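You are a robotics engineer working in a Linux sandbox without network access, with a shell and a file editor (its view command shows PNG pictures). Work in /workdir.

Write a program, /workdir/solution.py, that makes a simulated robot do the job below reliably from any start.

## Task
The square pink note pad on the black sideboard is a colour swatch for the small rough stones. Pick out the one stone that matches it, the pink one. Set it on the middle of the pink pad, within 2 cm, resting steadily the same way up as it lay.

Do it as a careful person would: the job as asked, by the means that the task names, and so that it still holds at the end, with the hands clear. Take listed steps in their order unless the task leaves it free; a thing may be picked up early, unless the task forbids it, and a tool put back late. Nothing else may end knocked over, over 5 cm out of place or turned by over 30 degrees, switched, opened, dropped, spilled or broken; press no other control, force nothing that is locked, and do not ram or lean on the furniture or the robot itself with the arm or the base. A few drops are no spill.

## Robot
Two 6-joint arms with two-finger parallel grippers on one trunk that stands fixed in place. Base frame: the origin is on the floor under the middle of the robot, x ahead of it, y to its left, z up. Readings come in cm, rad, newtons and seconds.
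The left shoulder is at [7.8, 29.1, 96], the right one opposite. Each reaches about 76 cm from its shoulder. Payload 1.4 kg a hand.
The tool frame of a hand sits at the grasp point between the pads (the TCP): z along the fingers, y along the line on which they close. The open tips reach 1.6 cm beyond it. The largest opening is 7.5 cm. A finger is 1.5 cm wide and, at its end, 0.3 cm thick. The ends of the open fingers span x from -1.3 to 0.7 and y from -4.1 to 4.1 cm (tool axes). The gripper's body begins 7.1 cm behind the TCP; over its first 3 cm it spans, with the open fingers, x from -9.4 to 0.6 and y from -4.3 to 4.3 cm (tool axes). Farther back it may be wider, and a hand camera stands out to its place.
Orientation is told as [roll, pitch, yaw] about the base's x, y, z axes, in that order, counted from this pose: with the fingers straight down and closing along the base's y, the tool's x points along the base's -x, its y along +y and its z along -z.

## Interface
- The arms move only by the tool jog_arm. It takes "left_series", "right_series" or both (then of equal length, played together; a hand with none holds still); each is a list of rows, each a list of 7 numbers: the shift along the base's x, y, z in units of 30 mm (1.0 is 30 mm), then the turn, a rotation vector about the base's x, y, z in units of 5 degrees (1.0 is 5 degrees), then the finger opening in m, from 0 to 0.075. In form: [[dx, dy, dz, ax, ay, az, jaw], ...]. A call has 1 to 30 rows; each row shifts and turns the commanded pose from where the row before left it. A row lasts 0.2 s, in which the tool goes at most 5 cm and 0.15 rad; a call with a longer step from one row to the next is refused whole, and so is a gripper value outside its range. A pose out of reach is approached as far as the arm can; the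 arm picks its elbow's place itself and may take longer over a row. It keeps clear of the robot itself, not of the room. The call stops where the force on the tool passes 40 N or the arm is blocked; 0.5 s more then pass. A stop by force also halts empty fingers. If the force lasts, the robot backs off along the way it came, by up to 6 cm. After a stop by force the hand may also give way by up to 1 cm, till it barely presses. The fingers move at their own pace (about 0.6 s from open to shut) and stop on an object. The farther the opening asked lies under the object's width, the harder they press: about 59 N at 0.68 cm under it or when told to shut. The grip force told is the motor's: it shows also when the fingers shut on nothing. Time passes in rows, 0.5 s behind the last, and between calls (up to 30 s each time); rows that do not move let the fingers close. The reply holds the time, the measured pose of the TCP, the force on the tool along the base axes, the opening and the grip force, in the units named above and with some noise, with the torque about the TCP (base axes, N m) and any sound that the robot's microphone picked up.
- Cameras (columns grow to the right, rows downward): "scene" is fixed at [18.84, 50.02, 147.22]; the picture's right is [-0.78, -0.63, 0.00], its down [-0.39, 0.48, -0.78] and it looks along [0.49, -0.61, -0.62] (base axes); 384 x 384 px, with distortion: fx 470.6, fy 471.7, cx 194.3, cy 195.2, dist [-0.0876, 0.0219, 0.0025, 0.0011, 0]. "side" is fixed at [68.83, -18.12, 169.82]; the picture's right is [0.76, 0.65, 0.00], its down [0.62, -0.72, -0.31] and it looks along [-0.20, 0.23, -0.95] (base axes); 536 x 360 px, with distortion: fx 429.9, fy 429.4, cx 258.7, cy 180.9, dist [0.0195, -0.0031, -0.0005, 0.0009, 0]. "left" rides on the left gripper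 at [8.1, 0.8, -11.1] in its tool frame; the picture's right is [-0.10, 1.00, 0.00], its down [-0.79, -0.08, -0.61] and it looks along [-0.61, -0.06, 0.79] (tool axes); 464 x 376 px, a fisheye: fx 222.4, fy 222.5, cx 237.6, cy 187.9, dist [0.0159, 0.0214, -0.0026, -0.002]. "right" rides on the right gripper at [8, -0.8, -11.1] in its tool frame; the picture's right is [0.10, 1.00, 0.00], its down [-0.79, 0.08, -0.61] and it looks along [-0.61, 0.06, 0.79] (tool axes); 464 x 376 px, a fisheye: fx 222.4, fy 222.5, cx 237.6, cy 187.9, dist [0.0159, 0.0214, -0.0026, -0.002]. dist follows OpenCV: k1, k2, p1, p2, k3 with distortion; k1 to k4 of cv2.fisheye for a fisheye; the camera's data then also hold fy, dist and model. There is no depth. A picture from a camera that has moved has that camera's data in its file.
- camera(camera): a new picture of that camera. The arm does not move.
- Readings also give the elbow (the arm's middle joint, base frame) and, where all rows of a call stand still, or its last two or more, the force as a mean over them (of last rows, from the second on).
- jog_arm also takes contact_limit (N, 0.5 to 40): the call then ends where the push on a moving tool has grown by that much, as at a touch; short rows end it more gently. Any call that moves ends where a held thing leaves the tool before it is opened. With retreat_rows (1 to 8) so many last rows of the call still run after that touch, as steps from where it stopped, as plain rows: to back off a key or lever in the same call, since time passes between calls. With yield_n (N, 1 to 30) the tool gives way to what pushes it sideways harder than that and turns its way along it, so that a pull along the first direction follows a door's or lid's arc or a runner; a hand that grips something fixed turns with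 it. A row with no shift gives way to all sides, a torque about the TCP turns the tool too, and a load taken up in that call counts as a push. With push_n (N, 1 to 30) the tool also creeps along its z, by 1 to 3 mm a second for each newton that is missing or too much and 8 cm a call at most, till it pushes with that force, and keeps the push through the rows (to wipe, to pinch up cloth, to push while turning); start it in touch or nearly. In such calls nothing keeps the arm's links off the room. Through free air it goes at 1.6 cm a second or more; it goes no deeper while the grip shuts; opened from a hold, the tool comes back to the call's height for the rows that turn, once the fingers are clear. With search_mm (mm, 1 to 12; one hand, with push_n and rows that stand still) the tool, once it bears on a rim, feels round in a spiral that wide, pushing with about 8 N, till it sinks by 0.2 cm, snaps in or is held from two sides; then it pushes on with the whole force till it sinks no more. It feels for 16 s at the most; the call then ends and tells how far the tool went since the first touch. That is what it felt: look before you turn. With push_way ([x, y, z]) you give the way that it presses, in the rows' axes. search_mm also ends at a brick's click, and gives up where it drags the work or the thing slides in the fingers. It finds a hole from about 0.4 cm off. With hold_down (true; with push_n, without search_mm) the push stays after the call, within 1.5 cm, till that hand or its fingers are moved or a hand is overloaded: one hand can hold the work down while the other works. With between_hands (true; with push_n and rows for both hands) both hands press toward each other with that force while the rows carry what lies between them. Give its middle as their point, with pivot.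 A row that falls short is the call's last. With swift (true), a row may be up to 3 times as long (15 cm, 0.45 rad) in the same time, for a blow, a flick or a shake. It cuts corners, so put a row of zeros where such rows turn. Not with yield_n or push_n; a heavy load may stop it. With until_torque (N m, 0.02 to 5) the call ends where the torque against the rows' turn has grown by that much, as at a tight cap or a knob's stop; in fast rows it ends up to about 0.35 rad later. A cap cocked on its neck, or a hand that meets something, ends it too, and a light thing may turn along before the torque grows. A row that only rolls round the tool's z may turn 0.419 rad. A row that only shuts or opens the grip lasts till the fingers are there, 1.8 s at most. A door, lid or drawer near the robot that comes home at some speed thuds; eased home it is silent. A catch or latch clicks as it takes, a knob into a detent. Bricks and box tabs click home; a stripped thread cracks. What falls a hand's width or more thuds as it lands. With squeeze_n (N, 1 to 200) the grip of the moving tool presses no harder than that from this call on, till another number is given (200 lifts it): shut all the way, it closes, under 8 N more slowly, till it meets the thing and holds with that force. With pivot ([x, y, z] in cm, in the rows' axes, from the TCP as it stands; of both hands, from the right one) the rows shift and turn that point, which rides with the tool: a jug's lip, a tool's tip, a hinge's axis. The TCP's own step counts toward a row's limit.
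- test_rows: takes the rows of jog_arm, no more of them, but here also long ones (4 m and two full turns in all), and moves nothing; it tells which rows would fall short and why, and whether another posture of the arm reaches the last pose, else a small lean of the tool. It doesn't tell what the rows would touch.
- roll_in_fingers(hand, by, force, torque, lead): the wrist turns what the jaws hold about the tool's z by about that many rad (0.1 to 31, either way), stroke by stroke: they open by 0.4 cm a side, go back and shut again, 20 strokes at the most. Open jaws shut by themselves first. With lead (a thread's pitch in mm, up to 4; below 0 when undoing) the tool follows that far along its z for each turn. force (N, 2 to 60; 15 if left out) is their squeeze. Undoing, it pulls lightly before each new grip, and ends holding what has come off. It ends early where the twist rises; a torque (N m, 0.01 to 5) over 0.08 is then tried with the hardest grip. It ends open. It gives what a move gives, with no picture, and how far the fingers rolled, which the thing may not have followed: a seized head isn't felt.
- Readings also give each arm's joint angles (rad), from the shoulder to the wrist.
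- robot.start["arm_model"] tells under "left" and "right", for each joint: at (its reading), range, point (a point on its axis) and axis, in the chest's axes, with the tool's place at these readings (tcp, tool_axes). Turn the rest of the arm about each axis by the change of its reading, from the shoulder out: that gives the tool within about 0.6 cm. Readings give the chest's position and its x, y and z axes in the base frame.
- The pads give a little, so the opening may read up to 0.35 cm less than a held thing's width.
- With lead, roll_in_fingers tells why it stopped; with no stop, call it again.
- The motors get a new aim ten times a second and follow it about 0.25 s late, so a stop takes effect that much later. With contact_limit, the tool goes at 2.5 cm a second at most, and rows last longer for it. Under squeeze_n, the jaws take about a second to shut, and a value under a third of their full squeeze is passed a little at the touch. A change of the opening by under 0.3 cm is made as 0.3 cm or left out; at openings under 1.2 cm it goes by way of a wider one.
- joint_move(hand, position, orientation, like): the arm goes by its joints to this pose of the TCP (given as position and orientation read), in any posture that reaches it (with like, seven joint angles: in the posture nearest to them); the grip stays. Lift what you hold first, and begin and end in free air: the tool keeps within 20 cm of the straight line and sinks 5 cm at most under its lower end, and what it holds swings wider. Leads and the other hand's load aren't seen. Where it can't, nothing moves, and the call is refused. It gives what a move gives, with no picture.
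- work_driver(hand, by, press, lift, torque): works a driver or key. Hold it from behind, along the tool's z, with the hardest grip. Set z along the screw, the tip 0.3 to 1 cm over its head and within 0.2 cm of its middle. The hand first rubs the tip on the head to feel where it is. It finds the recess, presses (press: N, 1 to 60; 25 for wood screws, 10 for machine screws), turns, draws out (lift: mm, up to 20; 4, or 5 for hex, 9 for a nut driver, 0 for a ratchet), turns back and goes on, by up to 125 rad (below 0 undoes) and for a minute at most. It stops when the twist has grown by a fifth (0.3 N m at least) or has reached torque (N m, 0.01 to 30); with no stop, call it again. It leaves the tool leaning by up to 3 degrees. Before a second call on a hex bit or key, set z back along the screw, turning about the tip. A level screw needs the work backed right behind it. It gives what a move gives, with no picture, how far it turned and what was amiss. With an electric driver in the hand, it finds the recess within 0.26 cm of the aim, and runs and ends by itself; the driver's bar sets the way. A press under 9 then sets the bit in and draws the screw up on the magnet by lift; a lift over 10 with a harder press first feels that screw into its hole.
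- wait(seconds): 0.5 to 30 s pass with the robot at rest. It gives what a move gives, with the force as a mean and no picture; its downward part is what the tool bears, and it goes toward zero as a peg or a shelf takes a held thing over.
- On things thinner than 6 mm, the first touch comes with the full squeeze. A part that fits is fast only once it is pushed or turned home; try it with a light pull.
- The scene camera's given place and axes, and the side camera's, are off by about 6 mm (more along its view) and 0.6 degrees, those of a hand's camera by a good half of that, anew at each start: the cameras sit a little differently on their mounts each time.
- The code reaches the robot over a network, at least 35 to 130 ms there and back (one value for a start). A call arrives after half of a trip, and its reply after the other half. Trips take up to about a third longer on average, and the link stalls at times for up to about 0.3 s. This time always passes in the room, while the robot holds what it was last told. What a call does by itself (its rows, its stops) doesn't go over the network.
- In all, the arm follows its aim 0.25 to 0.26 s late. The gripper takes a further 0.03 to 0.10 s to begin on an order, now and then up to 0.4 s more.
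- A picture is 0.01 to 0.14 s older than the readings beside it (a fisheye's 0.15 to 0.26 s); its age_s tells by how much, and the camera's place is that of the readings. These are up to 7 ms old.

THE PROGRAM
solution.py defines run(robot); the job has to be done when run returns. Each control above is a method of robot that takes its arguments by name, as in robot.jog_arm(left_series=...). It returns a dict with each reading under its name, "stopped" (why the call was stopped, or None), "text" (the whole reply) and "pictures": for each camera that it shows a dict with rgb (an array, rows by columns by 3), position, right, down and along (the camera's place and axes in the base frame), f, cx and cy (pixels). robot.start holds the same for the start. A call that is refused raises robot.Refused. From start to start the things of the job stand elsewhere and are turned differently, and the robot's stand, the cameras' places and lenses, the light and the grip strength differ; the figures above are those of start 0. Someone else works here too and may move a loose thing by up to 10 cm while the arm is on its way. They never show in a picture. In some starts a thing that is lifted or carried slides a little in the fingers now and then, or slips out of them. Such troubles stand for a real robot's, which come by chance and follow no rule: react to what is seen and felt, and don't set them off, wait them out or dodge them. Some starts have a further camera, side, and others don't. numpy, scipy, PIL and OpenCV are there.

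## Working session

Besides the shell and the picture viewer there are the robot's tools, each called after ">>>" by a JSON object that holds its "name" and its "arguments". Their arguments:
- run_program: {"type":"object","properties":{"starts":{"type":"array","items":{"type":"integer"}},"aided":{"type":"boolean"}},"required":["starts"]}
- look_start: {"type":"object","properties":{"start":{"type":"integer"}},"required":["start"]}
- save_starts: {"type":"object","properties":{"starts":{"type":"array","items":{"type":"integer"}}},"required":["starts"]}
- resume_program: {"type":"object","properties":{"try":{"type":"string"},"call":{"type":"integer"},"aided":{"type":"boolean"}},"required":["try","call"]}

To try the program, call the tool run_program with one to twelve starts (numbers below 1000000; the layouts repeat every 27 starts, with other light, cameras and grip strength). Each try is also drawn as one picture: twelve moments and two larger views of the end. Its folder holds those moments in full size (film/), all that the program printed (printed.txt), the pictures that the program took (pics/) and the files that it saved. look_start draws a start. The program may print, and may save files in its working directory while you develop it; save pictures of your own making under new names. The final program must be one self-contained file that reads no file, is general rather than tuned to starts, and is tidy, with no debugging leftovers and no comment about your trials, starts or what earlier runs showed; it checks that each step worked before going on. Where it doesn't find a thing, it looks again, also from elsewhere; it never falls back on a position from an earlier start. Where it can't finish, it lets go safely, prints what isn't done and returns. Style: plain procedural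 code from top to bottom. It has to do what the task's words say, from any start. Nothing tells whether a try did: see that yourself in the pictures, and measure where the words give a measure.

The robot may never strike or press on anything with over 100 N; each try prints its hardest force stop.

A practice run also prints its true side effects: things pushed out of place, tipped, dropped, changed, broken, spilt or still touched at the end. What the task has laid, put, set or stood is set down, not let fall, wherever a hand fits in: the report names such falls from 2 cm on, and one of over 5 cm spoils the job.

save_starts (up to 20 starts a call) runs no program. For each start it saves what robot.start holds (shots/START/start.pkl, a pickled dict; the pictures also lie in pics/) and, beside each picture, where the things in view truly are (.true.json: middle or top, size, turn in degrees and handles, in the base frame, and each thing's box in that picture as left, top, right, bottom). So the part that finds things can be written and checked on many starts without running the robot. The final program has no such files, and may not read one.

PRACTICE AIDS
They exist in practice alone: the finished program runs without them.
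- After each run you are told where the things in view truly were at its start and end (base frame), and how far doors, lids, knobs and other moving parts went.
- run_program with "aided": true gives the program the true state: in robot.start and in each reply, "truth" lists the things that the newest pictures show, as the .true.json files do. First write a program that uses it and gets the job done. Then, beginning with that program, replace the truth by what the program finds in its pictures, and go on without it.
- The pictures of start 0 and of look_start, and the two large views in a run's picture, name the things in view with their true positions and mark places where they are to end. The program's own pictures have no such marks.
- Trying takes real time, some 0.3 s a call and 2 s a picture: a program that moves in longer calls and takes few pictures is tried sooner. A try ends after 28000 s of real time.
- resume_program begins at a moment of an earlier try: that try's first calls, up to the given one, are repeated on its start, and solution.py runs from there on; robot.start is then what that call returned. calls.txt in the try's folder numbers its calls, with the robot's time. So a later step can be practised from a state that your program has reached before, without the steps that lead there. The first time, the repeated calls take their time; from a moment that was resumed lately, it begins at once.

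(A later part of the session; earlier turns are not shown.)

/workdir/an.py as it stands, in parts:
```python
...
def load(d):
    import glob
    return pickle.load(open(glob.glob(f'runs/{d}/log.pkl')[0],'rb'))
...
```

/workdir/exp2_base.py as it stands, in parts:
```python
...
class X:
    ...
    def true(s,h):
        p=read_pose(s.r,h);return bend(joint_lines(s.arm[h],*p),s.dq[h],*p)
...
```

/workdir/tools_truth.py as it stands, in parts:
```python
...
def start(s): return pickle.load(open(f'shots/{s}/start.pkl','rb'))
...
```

```bash
cd /workdir && sed -n 481,930p solution.py
```

```text
    if misfit < rig.misfit + (50 if sought else 15):
        rig.sights.append(sight)
        rig.value, rig.misfit = value, misfit
        return True
    if sought:
        new_place(rig, name, sight.guess)
    return sought


def take_view(rig, camera, picture=None):
    picture = picture or rig.robot.camera(camera=camera)["pictures"][camera]
    pose = np.array(picture["position"]), np.array([picture["right"], picture["down"], picture["along"]]).T
    view = SimpleNamespace(camera=camera, picture=picture, pose=pose, joints=None, key=("view", len(rig.prior)))
    if camera in HANDS:
        view.tool, view.jaw = read_pose(rig, camera), rig.jaw[camera]
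        view.joints = posture(rig.arms[camera], view.tool)
        rolled = abs(view.tool[1][2, 1]) > 0.4  # the wrist then sags in another way
        play = JOINT_DOUBT / 2 if rolled else [PLAY_DOUBT]
        add_unknown(rig, view.key, np.zeros(len(play)), play)
    return view


def behind_fingers(view, rays):
    """Whether the hand that bears the camera may hide some of these rays."""
    if not view.joints:
        return False
    (position, axes), (tool, tool_frame) = view.pose, view.tool
    origin, rays = (position - tool) @ tool_frame, rays @ axes.T @ tool_frame
    crossing = origin + rays * (origin[0] - 0.7) / np.maximum(-rays[:, :1], 1e-3)
    aside, along = np.abs(crossing[:, 1]), crossing[:, 2]
    return ((along < 2.2) & (aside < 6) & ((aside > view.jaw / 2 - 0.5) | (along < -2))).any()


def pink_in_fingers(view):
    """Whether what shows between the fingertips is pink."""
    (position, axes), (tool, tool_frame) = view.pose, view.tool
    way = (tool + tool_frame @ [0.3, 0, 0.6] - position) @ axes
    between = all_rays(view.picture) @ unit(way) > np.cos(1.0 / np.linalg.norm(way))
    return np.percentile(colours(view.picture)[0][between], 75) > STONE_LIMITS[0]


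def outlines(rig, view, name):
    """What may be the stone or the pad in a view, the likeliest first."""
    if name == "pad":
        return pink_patches(view.picture, *PAD_LIMITS)
    if "stone" not in rig.latest:
        return pink_patches(view.picture, *STONE_LIMITS)
    return stone_patches(view.picture, true_camera(view, rig.value), rig.value[rig.latest["pad"]], stone_radius(rig))


def spot(rig, view, name, within=14.0, sought=True):
    """Looks for the stone or the pad in a view, so far from its last place at most, and notes the sight.

    What shows close to the last place goes first.
    """
    camera = true_camera(view, rig.value)
    last = where(rig, name) if name in rig.latest else None
    shape_of = stone_shape if name == "stone" else pad_shape
    sights = []
    for pixels in outlines(rig, view, name):
        rays = pixel_rays(view.picture, pixels)
        sight = shape_of(rays, camera, TOP_HEIGHT if last is None else last[2])
        if sight is None or behind_fingers(view, rays):
            continue
        sight.view, sight.shift = view, 0.0 if last is None else np.linalg.norm(sight.guess[:3] - last)
        if sight.shift < within and any(before_arm(arm, sight.guess[:3]) for arm in rig.arms.values()):
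            sights.append(sight)
    return bool(sights) and note_sight(rig, name, min(sights, key=lambda sight: sight.shift > 3.5), sought)

# ---------------------------------------------------------------- moves

def jog(rig, hand, poses, still=2, **options):
    """Commands the hand through these poses. Tells whether it got through them."""
    rows, jaw = [], [rig.jaw[hand] / 100]
    position, axes = rig.command[hand]
    for next_position, next_axes in poses:
        shift = capped(next_position - position, 4.8)
        rotation = capped(Rotation.from_matrix(next_axes @ axes.T).as_rotvec(), 0.145)
        rows.append((shift / 3).tolist() + (np.degrees(rotation) / 5).tolist() + jaw)
        position, axes = position + shift, turn(rotation) @ axes
    rig.reading = rig.robot.jog_arm(**{hand + "_series": rows + [[0.0] * 6 + jaw] * still}, **options)
    through = not rig.reading["stopped"] and "out of reach" not in rig.reading["text"]
    rig.command[hand] = (position, axes) if through else read_pose(rig, hand)
    return through


def move(rig, hand, pose, step=2.0):
    """Goes straight to a true pose. The shoulder's command leads by as much as the joint trails it."""
    arm = rig.arms[hand]
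    start, start_axes = read_pose(rig, hand)
    end, end_axes = as_read(rig, hand, pose)
    rotation = Rotation.from_matrix(end_axes @ start_axes.T).as_rotvec()
    count = int(np.clip(max(np.linalg.norm(end - start) / step, np.linalg.norm(rotation) / 0.06) + 1, 2, 28))
    poses, elbow = [], posture(arm, (start, start_axes)).elbow
    for share in (1 - np.cos(np.linspace(0, np.pi, count + 1)[1:])) / 2:
        between = drawn_in(arm, (start + share * (end - start), turn(share * rotation) @ start_axes))
        joints = posture(arm, between)
        poses.append(bend(joints, SHOULDER_LEAD * np.sign(elbow[2] - joints.elbow[2]) * SHOULDER, between))
        elbow = joints.elbow
    return jog(rig, hand, poses)


def settle(rig, hand, pose, step=1.5, close=0.3):
    """Goes to a true pose and takes up what the soft joints leave. Tells whether it got near."""
    position, axes = pose
    lead = np.zeros(3)
    for _ in range(4):
        move(rig, hand, (position + lead, axes), step)
        miss = position - true_pose(rig, hand)[0]
        if rig.reading["stopped"] or not close < np.linalg.norm(miss) < 3:
            break
        lead = capped(lead + 0.8 * miss, 2.5)
    return not rig.reading["stopped"] and np.linalg.norm(miss) < close + 0.5


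def rise(rig, hand, by):
    return settle(rig, hand, swung_up(rig.arms[hand], true_pose(rig, hand), by), close=0.5)


def touch_down(rig, hand, pose, above=2.0):
    """Lowers the tool till it rests on something, as is due at this pose. Tells how much higher it did.

    The forces read are too rough to feel a touch, but the tool then stops following its command.
    The shoulder alone does the lowering, so that no other joint's friction can feign that.
    """
    arm = rig.arms[hand]
    settle(rig, hand, swung_up(arm, pose, above), 0.7)
    if true_pose(rig, hand)[0][2] > pose[0][2] + above + 1:
        return np.inf
    first_height = height = read_pose(rig, hand)[0][2]
    free_lag = 2.4
    while not rig.reading["stopped"] and rig.command[hand][0][2] > as_read(rig, hand, pose)[0][2] - 5.5:
        jog(rig, hand, [swung_up(arm, rig.command[hand], -0.45)], still=3)
        last_height, height = height, read_pose(rig, hand)[0][2]
        lag = height - rig.command[hand][0][2]
        if height < min(last_height - 0.25, first_height - 0.7):
            free_lag = max(lag, 0.0)
        elif lag > max(free_lag, 1.0) + 0.9:
            jog(rig, hand, [swung_up(arm, rig.command[hand], lag - free_lag + 0.6)])
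            return true_pose(rig, hand)[0][2] - pose[0][2]
    return np.inf


def set_jaw(rig, hand, opening):
    rig.jaw[hand] = opening
    jog(rig, hand, [], still=7, squeeze_n=SQUEEZE)


def heading_to(rig, hand, place):
    x, y, _ = place - rig.arms[hand].base
    return np.degrees(np.arctan2(y, x))


def least_tilt(rig, hand, place, tilt=0, roll=0, yaw=0):
    """The tilt, from the given one on, at which the hand reaches a place. Above 75 it does not."""
    arm, heading = rig.arms[hand], heading_to(rig, hand, place) + yaw
    while tilt <= 75 and posture(arm, as_read(rig, hand, (place, tool_axes(heading, tilt, roll)))).slack < ELBOW_SLACK:
        tilt += 1
    return tilt


def within_reach(rig, hand, place, tilt, towards):
    """Draws a place, at its height, towards another one till the hand reaches it at this tilt."""
    for drawn in np.linspace(place, np.r_[towards[:2], place[2]], 300):
        if least_tilt(rig, hand, drawn, tilt) == tilt:
            break
    return drawn


def pose_by(rig, hand, place, back, above, tilt, swing=0, roll=0, yaw=0):
    """A pose that faces a place from so far back and above.

    It is swung inwards about the arm's base, and yawed to the left about the place.
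    """
    base = rig.arms[hand].base
    heading, roll = heading_to(rig, hand, place) - swing * np.sign(base[1]), roll * np.sign(base[1])
    position = base + np.linalg.norm((place - base)[:2]) * level(heading) - back * level(heading + yaw)
    position[2] = place[2] + above
    return position, tool_axes(heading + yaw, least_tilt(rig, hand, position, tilt, roll, yaw), roll)


def park(rig, hand):
    """Draws a hand back before its own shoulder, clear of the furniture and of the other arm."""
    base = rig.arms[hand].base
    position, axes = true_pose(rig, hand)
    if np.linalg.norm(position - rest_pose(rig.arms[hand])[0]) < 3:
        return
    if position[2] < base[2] + 2:
        move(rig, hand, (np.r_[position[:2] - 4 * level(heading_to(rig, hand, position))[:2], base[2] + 3], axes))
    move(rig, hand, rest_pose(rig.arms[hand]))


# ---------------------------------------------------------------- the job

def search(rig, hand, name):
    """Looks for a thing anywhere: round about with the hand's camera, then with the fixed ones."""
    base = rig.arms[hand].base
    for heading in np.array([35, 15, 55, -5]) * -np.sign(base[1]):
        move(rig, hand, (base + 36 * level(heading) + 9 * UP, tool_axes(heading, 45)))
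        view = take_view(rig, hand)
        if name == "stone":
            spot(rig, view, "pad", sought=False)
        if spot(rig, view, name, np.inf):
            return
    park(rig, hand)
    if not any(spot(rig, take_view(rig, camera), name, np.inf) for camera in rig.fixed_cameras):
        raise RuntimeError(f"the {name} is not to be seen")


def measure(rig, hand, name, stations):
    """Looks at a thing from these stations in turn, and anew if it has moved or none of them shows it.

    A station is given as for pose_by. The last sight from one is returned.
    """
    for extra in range(5):
        key, sight = rig.latest[name], None
        for back, above, tilt, swing, roll, yaw in stations:
            rig.jaw[hand] = WIDE_OPEN / 2 if roll else WIDE_OPEN
            pose = pose_by(rig, hand, where(rig, name), back + extra, above + extra, tilt, swing, roll, yaw)
            move(rig, hand, pose)
            view = take_view(rig, hand)
            if name == "stone" and (roll or above > 12 or off_middle(rig, where(rig, "stone")) > 9):
                spot(rig, view, "pad", sought=False)
            if spot(rig, view, name):
                sight = rig.sights[-1]
            else:
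                search(rig, hand, name)
                move(rig, hand, pose)
            if name == "pad":
                spot(rig, view, "stone", sought=False)
            if rig.latest[name] != key:
                break
        if rig.latest[name] == key and (sight or astray(rig)):  # a rim may hide it from all of them
            return sight or rig.sights[-1]
    raise RuntimeError(f"the {name} cannot be made out well enough")


def survey(rig, hand):
    """Measures the stone and the pad from high up. A stone at the pad's edge would spoil its outline."""
    measure(rig, hand, "stone", [(15, 17, 30, 0, 0, 0)])
    if not 2.5 < off_middle(rig, where(rig, "stone")) < 9:
        measure(rig, hand, "pad", [(9, 14, 36, 0, 0, 0)])


def top_face(rig, hand):
    """Rolls the wrist to bring its camera right over the stone, and maps the face that lies up."""
    view = measure(rig, hand, "stone", [(-2, 7, 40, 8, 105, 0)]).view
    return markings(view.picture, true_camera(view, rig.value), where(rig, "stone"))


def jaw_width(rig, hand):
    return rig.reading[hand + "_gripper_width"]


def holds(rig, hand):
    slipped = "left the tool" in (rig.reading["stopped"] or "")
    return rig.jaw[hand] == 0 and 1.2 < jaw_width(rig, hand) < 4.6 and not slipped


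def astray(rig):
    """Whether the stone has dropped on the way. It may then lie at the dish's rim, or partly under it."""
    stone = where(rig, "stone")
    return rig.upset and np.linalg.norm((stone - rig.home)[:2]) > ASTRAY and not on_pad(rig, stone)


def yaw_homewards(rig, hand):
    """The yaw that faces the stone's first place, as far as the hand reaches, and so the rim between them."""
    stone = where(rig, "stone")
    x, y, _ = (rig.home - stone) @ turn(UP * np.radians(heading_to(rig, hand, stone)))
    wanted = np.clip(np.degrees(np.arctan2(y, x)), -ASTRAY_YAW, ASTRAY_YAW) * (1, 0, 0.5)[rig.failures % 3]
    reached = (yaw for yaw in np.linspace(wanted, 0, 21)
               if least_tilt(rig, hand, stone + 0.7 * UP, ASTRAY_TILT, yaw=yaw) == ASTRAY_TILT)
    return next(reached, 0)


def pick(rig, hand):
    """Takes the stone low by its sides. Tells whether the fingers have it."""
    stray = astray(rig)
    yaw = yaw_homewards(rig, hand) if stray else 0
    stations = [(8, 12, 30, 16, 0, 0), (0, 8, WORK_TILT, 9, 0, 0), (0, 7.5, WORK_TILT, 0, 0, 0)]
    if yaw:
        stations.append((1, 7.5, WORK_TILT, 0, 0, yaw))
    width = measure(rig, hand, "stone", stations).width
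    stone, opening = where(rig, "stone"), width + 2 * FINGER_ROOM
    if rig.home is None:
        rig.home = stone
    if on_pad(rig, stone):
        tilt, opening = PAD_TILT, WIDE_OPEN
    else:
        tilt = ASTRAY_TILT if stray else WORK_TILT - 8 * (rig.failures % 3)  # steeper fingers need less room
    tilt = least_tilt(rig, hand, stone + 0.7 * UP, tilt, yaw=yaw)
    if tilt > 75:
        raise RuntimeError("the stone lies out of reach")
    back = GRIP_BACK if stray or rig.failures else GRIP_BACK + SKID  # a grip too far back squeezes the stone out
    pose = pose_by(rig, hand, stone, back, 0.7, tilt, yaw=yaw)
    rig.jaw[hand] = opening
    if stray:  # going in and out along their own line, the fingers pass under a rim
        settle(rig, hand, backed(swung_up(rig.arms[hand], pose, 1.0), 3.5), 1.0)
    if touch_down(rig, hand, pose, 1.0 if stray else 2.0) < 1.1:
        set_jaw(rig, hand, 0)
        position, axes = true_pose(rig, hand)
        rig.grip = SimpleNamespace(pose=(position, axes), tilt=tilt, width=jaw_width(rig, hand), stray=stray,
                                   offset=(stone - position) @ axes * [1, 0, 1])
        if not holds(rig, hand) or rig.grip.width < LEAST_GRIP * min(width, 2 * stone_radius(rig)):
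            set_jaw(rig, hand, opening)
    if stray:
        move(rig, hand, backed(true_pose(rig, hand), 3.0), 0.7)
    return holds(rig, hand)


def turned_landing(rig, hand):
    """The tool's pose that sets the stone on the pad a quarter turn over, if this hand reaches it."""
    pad, arm = where(rig, "pad"), rig.arms[hand]
    heading = heading_to(rig, hand, pad)
    axes = tool_axes(heading - OVER_YAW * np.sign(arm.base[1]), OVER_TILT)
    place = pad + 2.1 * UP - axes @ rig.grip.offset
    short = max(0, ELBOW_SLACK - posture(arm, as_read(rig, hand, (place, axes))).slack)
    return (place - short * level(heading), axes) if short < MOST_SHORT else None


def landing(rig, hand):
    """The tool's pose that sets the stone on the pad's middle.

    If this hand cannot get near enough, the stone goes beside the pad, for the other hand to take on.
    """
    pad, grip = where(rig, "pad"), rig.grip
    heading = heading_to(rig, hand, pad)
    aim = pad + 1.7 * UP - tool_axes(heading, grip.tilt) @ grip.offset * [1, 1, 0] - SKID * level(heading)
    place = within_reach(rig, hand, aim, grip.tilt + MOST_TIP, rig.arms[hand].base)
    if np.linalg.norm(place - aim) > MOST_SHORT:
        beside = aim - UP + PAD_ROOM * unit((grip.pose[0] - aim) * [1, 1, 0])
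        place = within_reach(rig, hand, beside, grip.tilt + 3, grip.pose[0])
    return pose_by(rig, hand, place, 0, 0, grip.tilt)


def deliver(rig, hand):
    """Carries the stone low to the pad, wherever that lies by then, and lowers it. Tells whether it rests."""
    origin = rig.grip.pose[0]
    height = origin[2] + RIM_LIFT
    if not rise(rig, hand, height - true_pose(rig, hand)[0][2]) or not holds(rig, hand):
        return False
    for _ in range(4):
        key = rig.latest["pad"]
        above = within_reach(rig, hand, np.r_[where(rig, "pad")[:2], height], WORK_TILT + 3, origin)
        if not settle(rig, hand, pose_by(rig, hand, above, 0, 0, WORK_TILT), 1.3, 0.8) or not holds(rig, hand):
            return False
        view = take_view(rig, hand)
        if not pink_in_fingers(view):
            return False
        if not spot(rig, view, "pad"):
            height += 2
        elif rig.latest["pad"] == key:
            turned = turned_landing(rig, hand) if rig.upset and not rig.grip.stray else None
            early = touch_down(rig, hand, turned or landing(rig, hand))
            return early < 1.6 and holds(rig, hand)
    return False


def put_back(rig, hand):
    """Lowers the stone again where it was taken from."""
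    above = swung_up(rig.arms[hand], rig.grip.pose, RIM_LIFT)
    rise(rig, hand, max(above[0][2] - true_pose(rig, hand)[0][2], 0))
    move(rig, hand, above, 1.0)
    if holds(rig, hand):
        touch_down(rig, hand, rig.grip.pose)


def let_go(rig, hand):
    if rig.jaw[hand] == 0:
        set_jaw(rig, hand, max(jaw_width(rig, hand), 2.5) + 2.5 * FINGER_ROOM)
    rise(rig, hand, 6)


def transfer(rig, hand):
    """One try at bringing the stone to the pad. It ends with the hand open and lifted."""
    picked = pick(rig, hand)
    stone = where(rig, "stone")
    if picked and not deliver(rig, hand) and holds(rig, hand):
        put_back(rig, hand)
    if not holds(rig, hand) or abs(jaw_width(rig, hand) - rig.grip.width) > MOST_GIVE:
        rig.upset = True  # another face may now be up
    rig.failures = 0 if picked else rig.failures + 1
    if picked:
        position, axes = true_pose(rig, hand)
        stone = np.r_[(position + axes @ rig.grip.offset)[:2], stone[2]]
    if on_pad(rig, stone):
        stone = np.r_[stone[:2], where(rig, "pad")[2] + 0.9]
        new_place(rig, "pad", rig.value[rig.latest["pad"]].copy(), spread=0.5)  # a touch may have shifted it
    new_place(rig, "stone", stone, 0.3 if holds(rig, hand) else 0.6)
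    let_go(rig, hand)


def done(rig):
    return not rig.upset and off_middle(rig, where(rig, "stone")) < NEAR_ENOUGH


def hands_by_fitness(rig):
    """Both hands, the one that reaches the stone better first. A stone astray is best taken from the pad's side."""
    stone = where(rig, "stone")
    side = (stone + where(rig, "pad")) / 2 if astray(rig) else stone
    return sorted(HANDS, key=lambda hand: (least_tilt(rig, hand, stone + 0.7 * UP, WORK_TILT),
                                           np.linalg.norm(side - rig.arms[hand].base)))


def do_job(rig):
    for name in ("pad", "stone"):
        views = (take_view(rig, camera, rig.robot.start["pictures"][camera]) for camera in rig.fixed_cameras)
        if not any(spot(rig, view, name) for view in views):
            park(rig, "right")
            search(rig, "left", name)
    hand = first_face = None
    for _ in range(ROUNDS):
        best, other = hands_by_fitness(rig)
        if hand != best:
            hand = best
            park(rig, other)
            survey(rig, hand)
        if first_face is None:
            first_face = top_face(rig, hand)
        elif rig.upset and not astray(rig):
            rig.upset = likeness(first_face, top_face(rig, hand)) < SAME_FACE
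        if done(rig):
            return
        transfer(rig, hand)
        survey(rig, hand)
        if done(rig):
            return
    raise RuntimeError(f"the stone lies {off_middle(rig, where(rig, 'stone')):.1f} cm from the pad's middle"
                       + (", and maybe not the way up that it lay" if rig.upset else ""))


def run(robot):
    rig = new_rig(robot)
    try:
        do_job(rig)
    except Exception as trouble:  # whatever it is, the hands still have to let go and draw back
        print("Not done: the pink stone is not set on the pad as asked;", trouble)
    for hand in HANDS:
        if holds(rig, hand):
            put_back(rig, hand)
            let_go(rig, hand)
        park(rig, hand)
```

View /workdir/runs/036_start128/film.png

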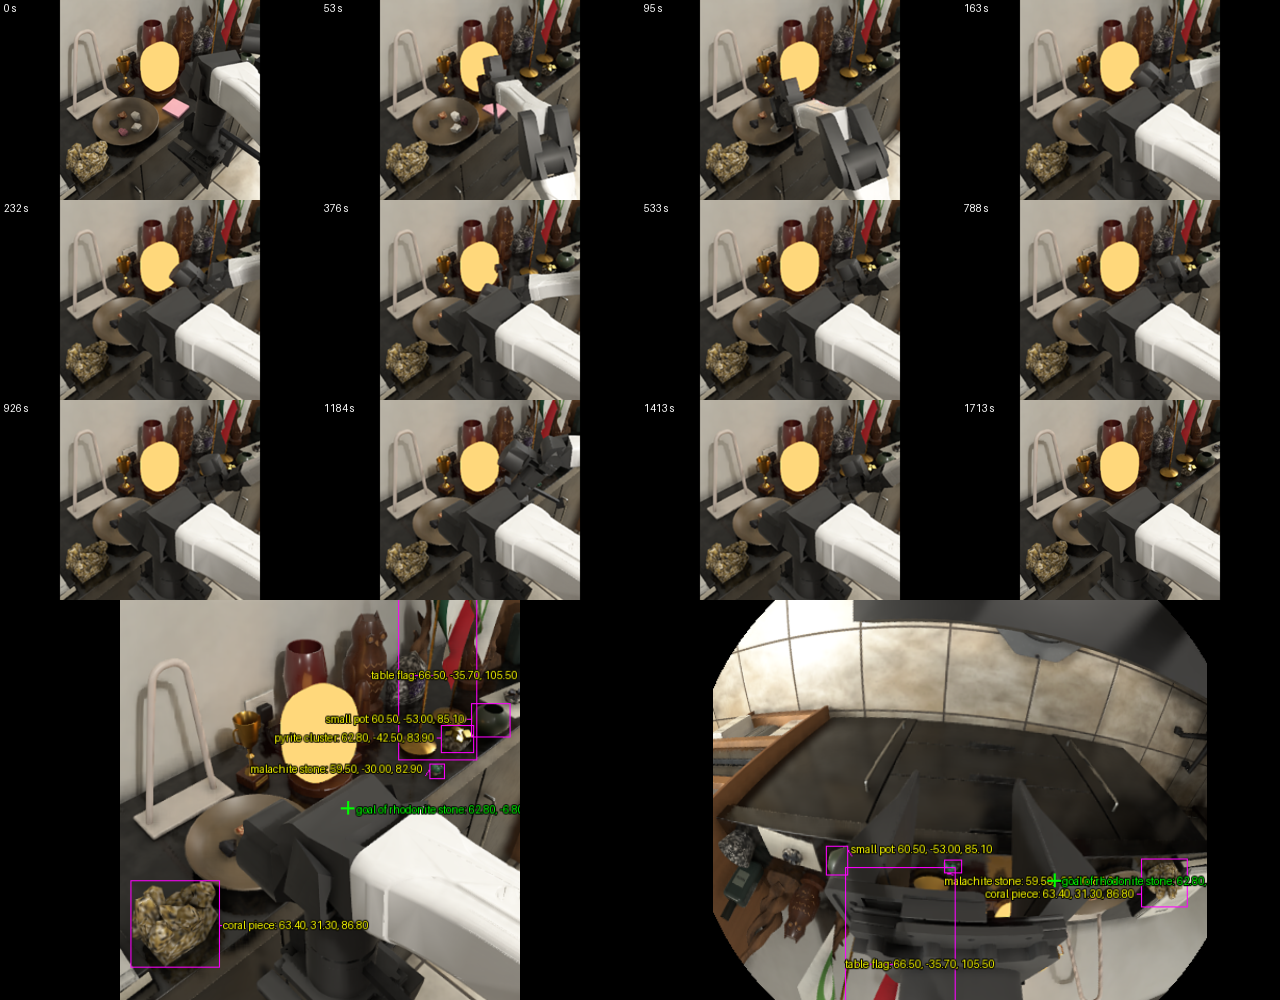

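```bash
cd /workdir && cat build.sh && cat src/z_dev.py && cat an.py | head -80 && ls runs/036_start128/pics | head -40 && ls runs | tail -60
```

```text
cat src/[a-y]_*.py > final.py
if [ "$1" = final ]; then cp final.py solution.py; else cat final.py $1 src/z_dev.py > solution.py; fi
python -m py_compile solution.py

import pickle, time, traceback
np.set_printoptions(precision=2, suppress=True, linewidth=200)
LOG = []
_run = run
class Tap:
    def __init__(s, robot): s._r = robot; s.start = robot.start; s.Refused = robot.Refused; s.T = {}
    def __getattr__(s, n):
        def f(**k):
            r = getattr(s._r, n)(**k)
            import sys
            fr = sys._getframe(1); st = []
            while fr and fr.f_code.co_name != 'run': st.append(fr.f_code.co_name); fr = fr.f_back
            LOG.append(dict(call=n, args=k, reply=r, stack='/'.join(st[::-1]), value=dict(RIG[0].value) if RIG else None, latest=dict(RIG[0].latest) if RIG else None, command=dict(RIG[0].command)))
            return r
        return f
RIG = []
_new = new_rig
def new_rig(robot):
    RIG[:] = [_new(robot)]; return RIG[0]
_note = note_sight
def note_sight(rig, name, sight, sought):
    m, k = rig.misfit, rig.latest.get(name); ok = _note(rig, name, sight, sought)
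    LOG.append(dict(call='note', name=name, key=rig.latest[name], dm=rig.misfit - m, value=dict(rig.value), camera=sight.view.camera + ('' if ok else ' DROP')))
    if k and k != rig.latest[name]: print('MOVED', name, where(rig, name) - rig.value[k][:3], 't', rig.reading['clock'], end='; ')
    return ok
_mark = markings
def markings(picture, camera, stone):
    LOG.append(dict(call='note', name='face', picture=picture, camera=camera, stone=stone.copy()))
    t = [t for t in RIG[0].reading.get("truth", []) if t["name"] == "rhodonite stone"]
    if t and RIG[0].upset: print('T%d' % t[0]['tilt'], end=' ')
    return _mark(picture, camera, stone)
def _say(fn, fmt):
    g = globals()[fn]
    def f(*a, **k):
        r = g(*a, **k); t = fmt(r, *a, **k)
        if t: print(t, end='; ')
        return r
    globals()[fn] = f
_say('touch_down', lambda r, rig, hand, pose, *a: '%s down %.1f' % (hand[0], r))
_say('yaw_homewards', lambda r, rig, hand: 'yaw %.0f' % r)
_say('pick', lambda r, rig, hand: '' if r else 'NO GRIP')
_say('deliver', lambda r, rig, hand: '' if r else 'UNDELIVERED ' + ('held' if holds(rig, hand) else 'LOST'))
_say('turned_landing', lambda r, rig, hand: 'turn' if r else 'no turn')
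_say('likeness', lambda r, a, b: 'like %.2f' % r)
_say('search', lambda r, rig, hand, name: 'SEARCHED ' + name)
_say('pink_in_fingers', lambda r, view: '' if r else 'NOT PINK')
_say('survey', lambda r, rig, hand: '%s off %.1f\n' % (hand[0], off_middle(rig, where(rig, 'stone'))))
def run(robot):
    try: _run(Tap(robot))
    except Exception: traceback.print_exc(); print(traceback.format_exc()[-600:])
    pickle.dump((robot.start, LOG), open('log.pkl', 'wb'))
import sys,pickle
exec(open('final.py').read())
np.set_printoptions(precision=1,suppress=True,linewidth=200,floatmode='fixed')
def load(d):
    import glob
    return pickle.load(open(glob.glob(f'runs/{d}/log.pkl')[0],'rb'))
def tr(S,L):
    T={t['name']:t for t in S.get('truth',[])};rd=S;n=0
    for e in L:
        if e['call']!='note':
            n+=1
            for t in e['reply'].get('truth',[]): T[t['name']]=t
            if 'left_position' in e['reply']: rd=e['reply']
        yield n,e,T,rd
def tpose(S,rd,h,value):
    rig=SimpleNamespace(reading=rd,arms={h:arm_shape(S,h)},value=value);return true_pose(rig,h)
if __name__=='__main__':
    S,L=load(sys.argv[1]);kinds=sys.argv[2];lo,hi=(map(int,sys.argv[3:5]) if len(sys.argv)>3 else(0,999))
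    for n,e,T,rd in tr(S,L):
        if not lo<=n<=hi: continue
        st=T.get('rhodonite stone',dict(centre=[0,0,0],yaw=0,tilt=0));pd=T.get('sticky notes',dict(centre=[0,0,0]))
        if e['call']=='note' and 'n' in kinds and e['name']!='face':
            v=e['value'][e['key']];X=np.array(st['centre'] if e['name']=='stone' else np.add(pd['centre'],[0,0,.5]))
            print(n,'  ',e['camera'],e['key'],'dm %.1f'%e['dm'],'err',v[:3]-X,v[4:],'dq',np.degrees(e['value'][(e['camera'] if e['camera'] in HANDS else 'left')+' joints']))
        if e['call']=='jog_arm' and 'j' in kinds:
            h='left' if 'left_series' in e['args'] else 'right';p,R=tpose(S,rd,h,e['value'])
            print(n,h[0],e['stack'].replace('do_job/','').replace('/jog','').replace('/move',''),p,'t%.0f'%np.degrees(np.arccos(-R[2,2])),'w',rd[h+'_gripper_width'],'lag',e['command'][h][0]-rd[h+'_position'],'st',st['centre'],st['tilt'],(rd['stopped'] or '')[:60],'SHORT' if 'out of reach' in rd['text'] else '')
        if e['call']=='camera' and 'c' in kinds: print(n,'camera',e['args']['camera'],e['stack'])
000_left.json
000_left.png
000_right.json
000_right.png
000_scene.json
000_scene.png
000_side.json
000_side.png
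004_left.json
004_left.png
006_left.json
006_left.png
009_left.json
009_left.png
012_left.json
012_left.png
014_left.json
014_left.png
017_left.json
017_left.png
039_left.json
039_left.png
041_left.json
041_left.png
044_left.json
044_left.png
047_left.json
047_left.png
049_left.json
049_left.png
052_left.json
052_left.png
070_left.json
070_left.png
093_left.json
093_left.png
095_left.json
095_left.png
100_right.json
100_right.png
030_start83
030_start85
030_start86
031_start28
031_start31
031_start32
031_start38
031_start41
031_start42
031_start45
031_start59
032_start83
032_start85
032_start86
033_start54
033_start56
033_start57
033_start60
033_start62
033_start70
033_start74
033_start77
033_start80
033_start91
034_start100
034_start101
034_start102
034_start103
034_start104
034_start105
034_start106
034_start107
034_start108
034_start109
034_start110
034_start111
035_start112
035_start113
035_start114
035_start115
035_start116
035_start117
035_start118
035_start119
035_start120
035_start121
035_start122
035_start123
036_start124
036_start125
036_start126
036_start127
036_start128
036_start129
036_start130
036_start131
036_start132
036_start133
036_start134
036_start135
```

```bash
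cd /workdir && cat > m128.py <<'EOF'
import glob,json,numpy as np,cv2,sys
d=sys.argv[1]
fs=sorted(glob.glob(f'runs/{d}/pics/*.png'),key=lambda f:int(f.split('/')[-1].split('_')[0]))
fs=[f for f in fs if not f.split('/')[-1].startswith('000')]
lo,hi=int(sys.argv[2]),int(sys.argv[3])
ims=[]
for f in fs[lo:hi]:
    im=cv2.imread(f); im=cv2.resize(im,(348,282)); cv2.putText(im,f.split('/')[-1][:-4],(3,15),0,0.5,(0,255,255),1); ims.append(im)
while len(ims)%4: ims.append(np.zeros_like(ims[0]))
cv2.imwrite('tmp_m.png',np.vstack([np.hstack(ims[i:i+4]) for i in range(0,len(ims),4)]))
EOF
python m128.py 036_start128 0 24; cat runs/036_start128/pics/009_left.json
```

```text
{"position": [63.5, 15.56, 100.95], "right": [0.5192, -0.5908, 0.6176], "down": [-0.8465, -0.4549, 0.2766], "along": [0.1175, -0.6664, -0.7363], "f": 222.4, "cx": 237.6, "cy": 187.9, "fy": 222.5, "dist": [0.0159, 0.0214, -0.0026, -0.002], "model": "fisheye", "age_s": 0.175}
```

View /workdir/tmp_m.png

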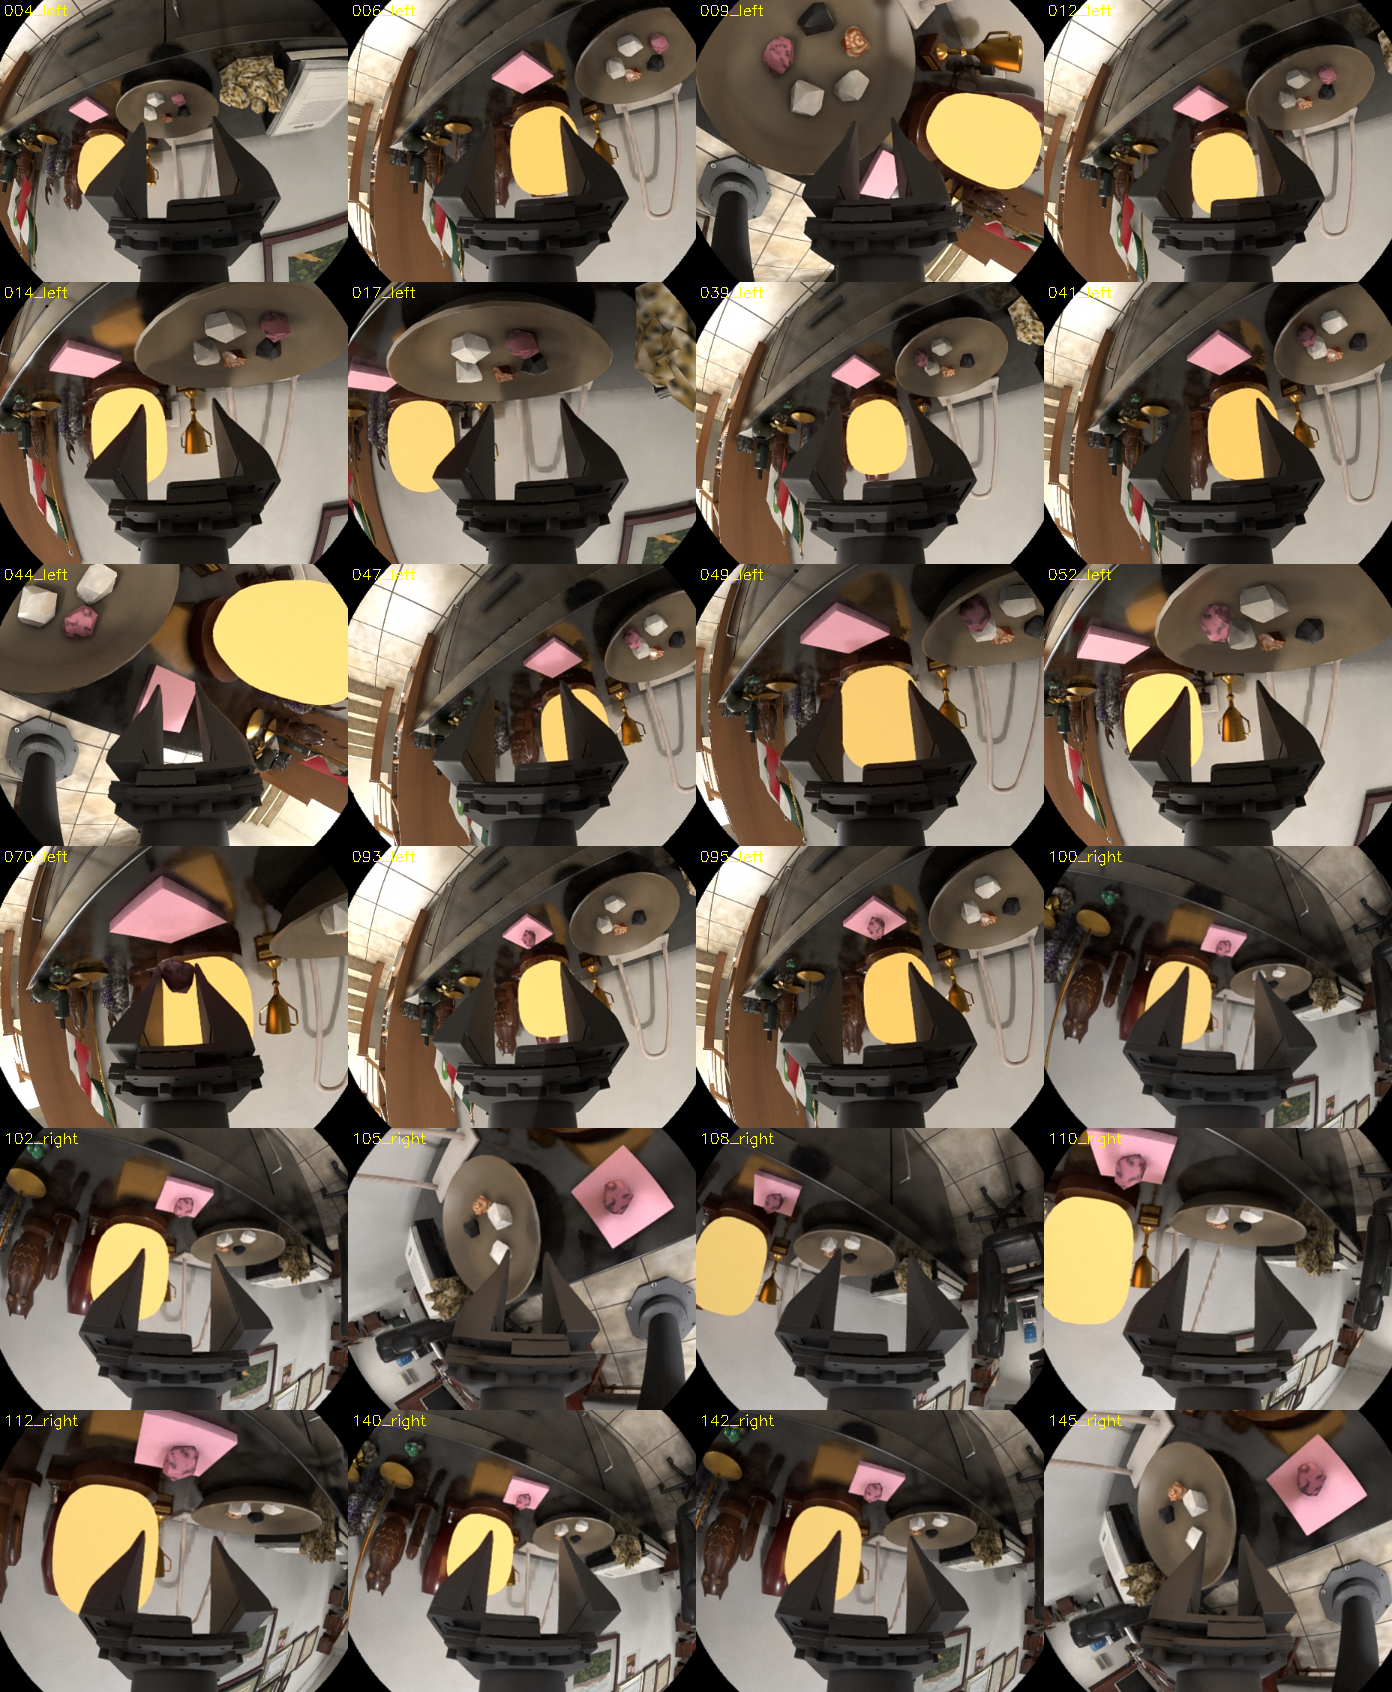

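```bash
cd /workdir && cat > m128b.py <<'EOF'
import glob,json,numpy as np,cv2,sys
d=sys.argv[1]
fs=sorted(glob.glob(f'runs/{d}/pics/*.png'),key=lambda f:int(f.split('/')[-1].split('_')[0]))
fs=[f for f in fs if not f.split('/')[-1].startswith('000')]
ims=[]
for f in fs:
    j=json.load(open(f[:-4]+'.json'))
    if abs(j['right'][2])<0.45: continue
    im=cv2.imread(f)
    if 'right' in f: c=im[20:170,300:450]
    else: c=im[10:160,30:180]
    c=cv2.resize(c,(330,330),interpolation=cv2.INTER_CUBIC); cv2.putText(c,f.split('/')[-1][:-4],(3,15),0,0.5,(0,255,255),1); ims.append(c)
while len(ims)%4: ims.append(np.zeros_like(ims[0]))
cv2.imwrite('tmp_m.png',np.vstack([np.hstack(ims[i:i+4]) for i in range(0,len(ims),4)]))
EOF
python m128b.py 036_start128
```

```text
(no output)
```

View /workdir/tmp_m.png

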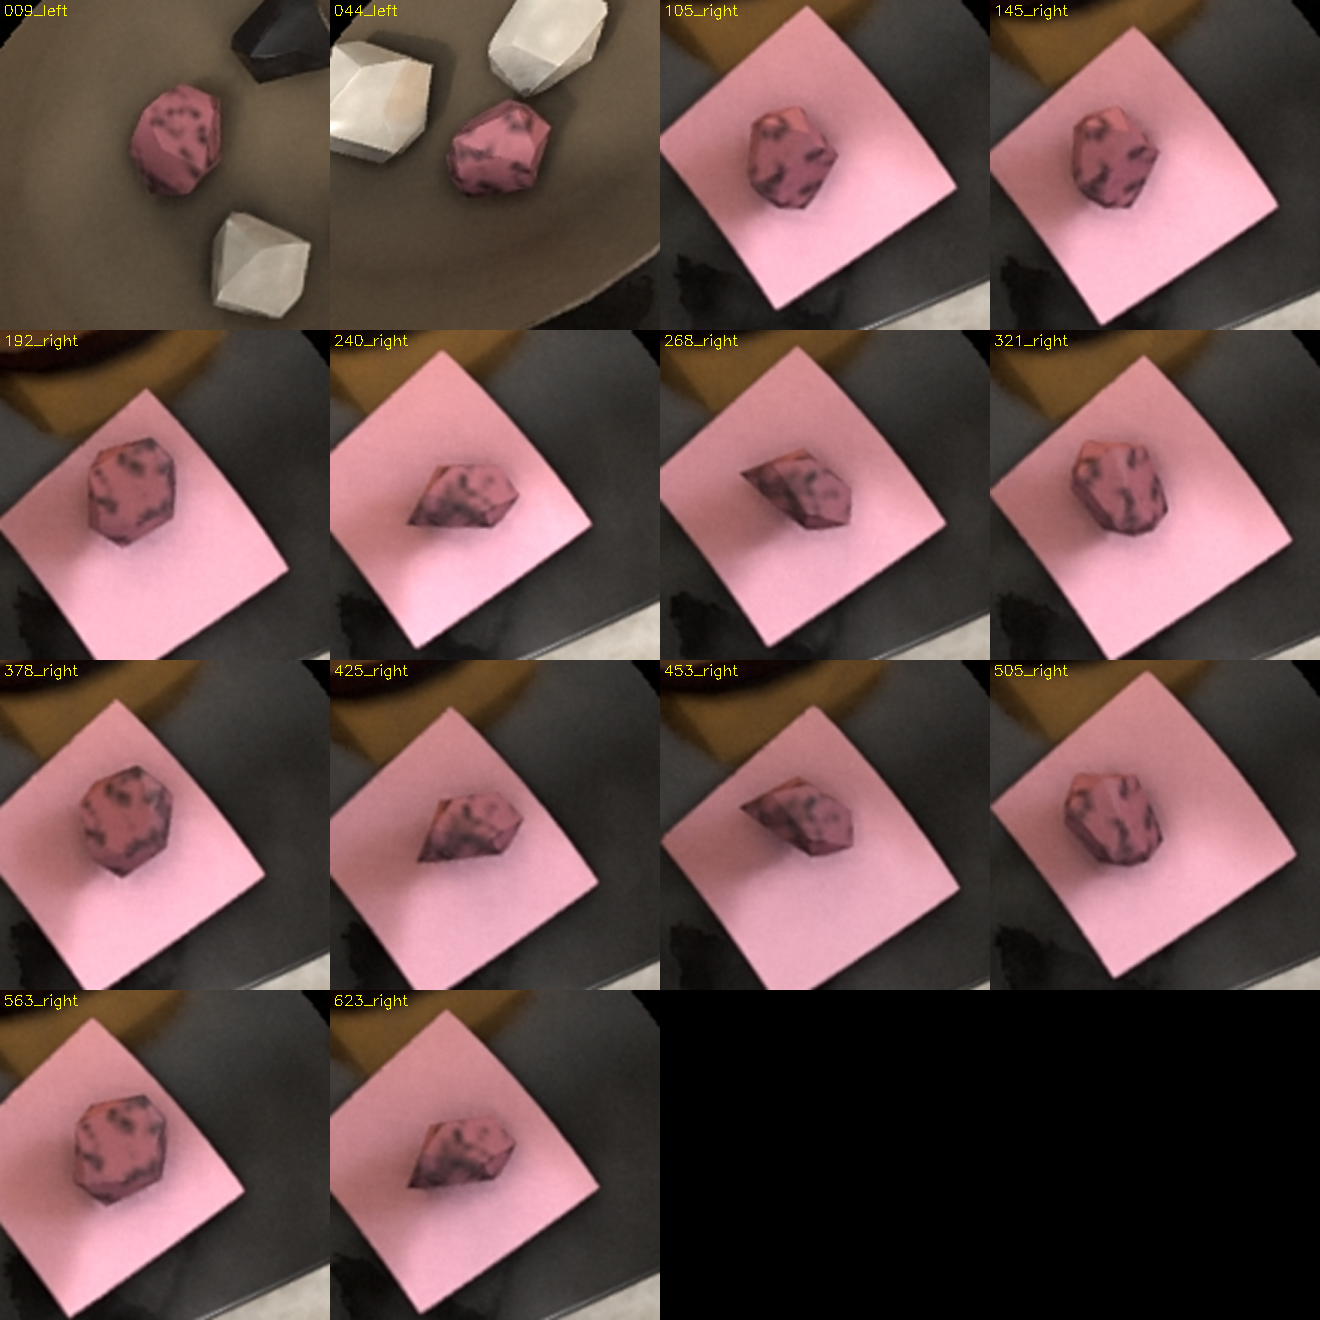

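```bash
cd /workdir && cat x_force.py; cat ed.py; python - <<'EOF'
import glob,json,pickle,numpy as np
seen=set()
for d in sorted(glob.glob('shots/*'),key=lambda s:int(s.split('/')[-1])):
    n=int(d.split('/')[-1])
    if n%27 in seen: continue
    T={}
    for f in glob.glob(d+'/pics/*.true.json')+glob.glob(d+'/*.true.json'):
        j=json.load(open(f))
        for t in (j if isinstance(j,list) else j.get('things',[])): T[t['name']]=t
    if 'rhodonite stone' not in T: continue
    seen.add(n%27)
    dish=[t for k,t in T.items() if 'dish' in k or 'plate' in k or 'bowl' in k]
    print(n,T['rhodonite stone']['size'],'pad',T.get('sticky notes',{}).get('centre'),'dish',dish[0]['centre'] if dish else None, dish[0]['size'] if dish else None)
print(T.keys())
S=pickle.load(open(d+'/start.pkl','rb'));print(np.degrees(S['arm_model']['right']['range']).round())
EOF
```

```text
# practice only: after the first delivery, turn the stone over twice regardless of its looks, then let the program recover
_like = likeness
FORCED = [2]
_transfer = transfer
def transfer(rig, hand):
    if rig.upset and FORCED[0] > 0 and hand == 'right': FORCED[0] -= 1
    _transfer(rig, hand)
    if FORCED[0] > 0 and off_middle(rig, where(rig, "stone")) < 4: rig.upset = True
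def likeness(a, b):
    s = _like(a, b)
    return s - 1 if FORCED[0] > 0 else s
def rep(f,*pairs):
    f='src/'+f;s=open(f).read()
    for a,b in zip(pairs[::2],pairs[1::2]):
        assert a in s,(f,a); s=s.replace(a,b)
    open(f,'w').write(s)
def sub(f,a,b,new):
    f='src/'+f;s=open(f).read();i=s.index(a);j=s.index(b,i) if b else len(s);open(f,'w').write(s[:i]+new+s[j:])
0 [3.6, 3.1, 2.0] pad [62.3, -16.8, 82.5] dish [69.0, 12.5, 83.9] [23.6, 23.0, 3.8]
1 [3.6, 3.1, 2.0] pad [60.0, -12.9, 82.5] dish None None
2 [3.6, 3.1, 2.0] pad [61.9, -13.7, 82.5] dish None None
3 [3.6, 3.1, 2.0] pad [60.2, -9.5, 82.5] dish [69.0, 12.5, 83.9] [23.6, 23.0, 3.8]
4 [3.6, 3.1, 2.0] pad [60.9, -6.7, 82.5] dish None None
5 [3.6, 3.1, 2.0] pad [61.9, -14.6, 82.5] dish None None
6 [3.6, 3.1, 2.0] pad [59.9, -17.1, 82.5] dish None None
7 [3.6, 3.1, 2.0] pad [61.3, -17.1, 82.5] dish [69.0, 12.5, 83.9] [23.6, 23.0, 3.8]
8 [3.6, 3.1, 2.0] pad [48.0, -11.8, 82.5] dish [54.0, 12.5, 83.9] [23.6, 23.0, 3.8]
9 [3.6, 3.1, 2.0] pad [59.8, -17.3, 82.5] dish None None
10 [3.6, 3.1, 2.0] pad [59.3, -15.8, 82.5] dish [69.0, 12.5, 83.9] [23.6, 23.0, 3.8]
11 [3.6, 3.1, 2.0] pad [62.3, -17.0, 82.5] dish None None
12 [3.6, 3.1, 2.0] pad [62.6, -12.0, 82.5] dish [69.0, 12.5, 83.9] [23.6, 23.0, 3.8]
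13 [3.6, 3.1, 2.0] pad [59.4, -13.8, 82.5] dish None None
14 [3.6, 3.1, 2.0] pad [57.5, -11.1, 82.5] dish [64.0, 7.5, 83.9] [23.6, 23.0, 3.8]
15 [3.6, 3.1, 2.0] pad [60.9, -6.0, 82.5] dish None None
16 [3.6, 3.1, 2.0] pad [55.6, -6.3, 82.5] dish [64.0, 12.5, 83.9] [23.6, 23.0, 3.8]
17 [3.6, 3.1, 2.0] pad [60.3, -16.5, 82.5] dish None None
18 [3.6, 3.1, 2.0] pad [62.7, -6.3, 82.5] dish None None
19 [3.6, 3.1, 2.0] pad [61.8, -12.0, 82.5] dish None None
20 [3.6, 3.1, 2.0] pad [62.6, -6.6, 82.5] dish None None
21 [3.6, 3.1, 2.0] pad [55.3, -22.2, 82.5] dish [64.0, 7.5, 83.9] [23.6, 23.0, 3.8]
22 [3.6, 3.1, 2.0] pad [55.3, -14.3, 82.5] dish [64.0, 12.5, 83.9] [23.6, 23.0, 3.8]
23 [3.6, 3.1, 2.0] pad [59.1, -18.1, 82.5] dish None None
24 [3.6, 3.1, 2.0] pad [61.2, -18.2, 82.5] dish None None
25 [3.6, 3.1, 2.0] pad [56.9, -13.1, 82.5] dish None None
26 [3.6, 3.1, 2.0] pad [60.8, -17.0, 82.5] dish None None
dict_keys(['rhodonite stone', 'sticky notes', 'coral piece'])
[[-148.  173.]
 [ -88.  118.]
 [   0.    0.]
 [   2.  175.]
 [ -88.   88.]
 [   2.  178.]
 [-118.  118.]]
```

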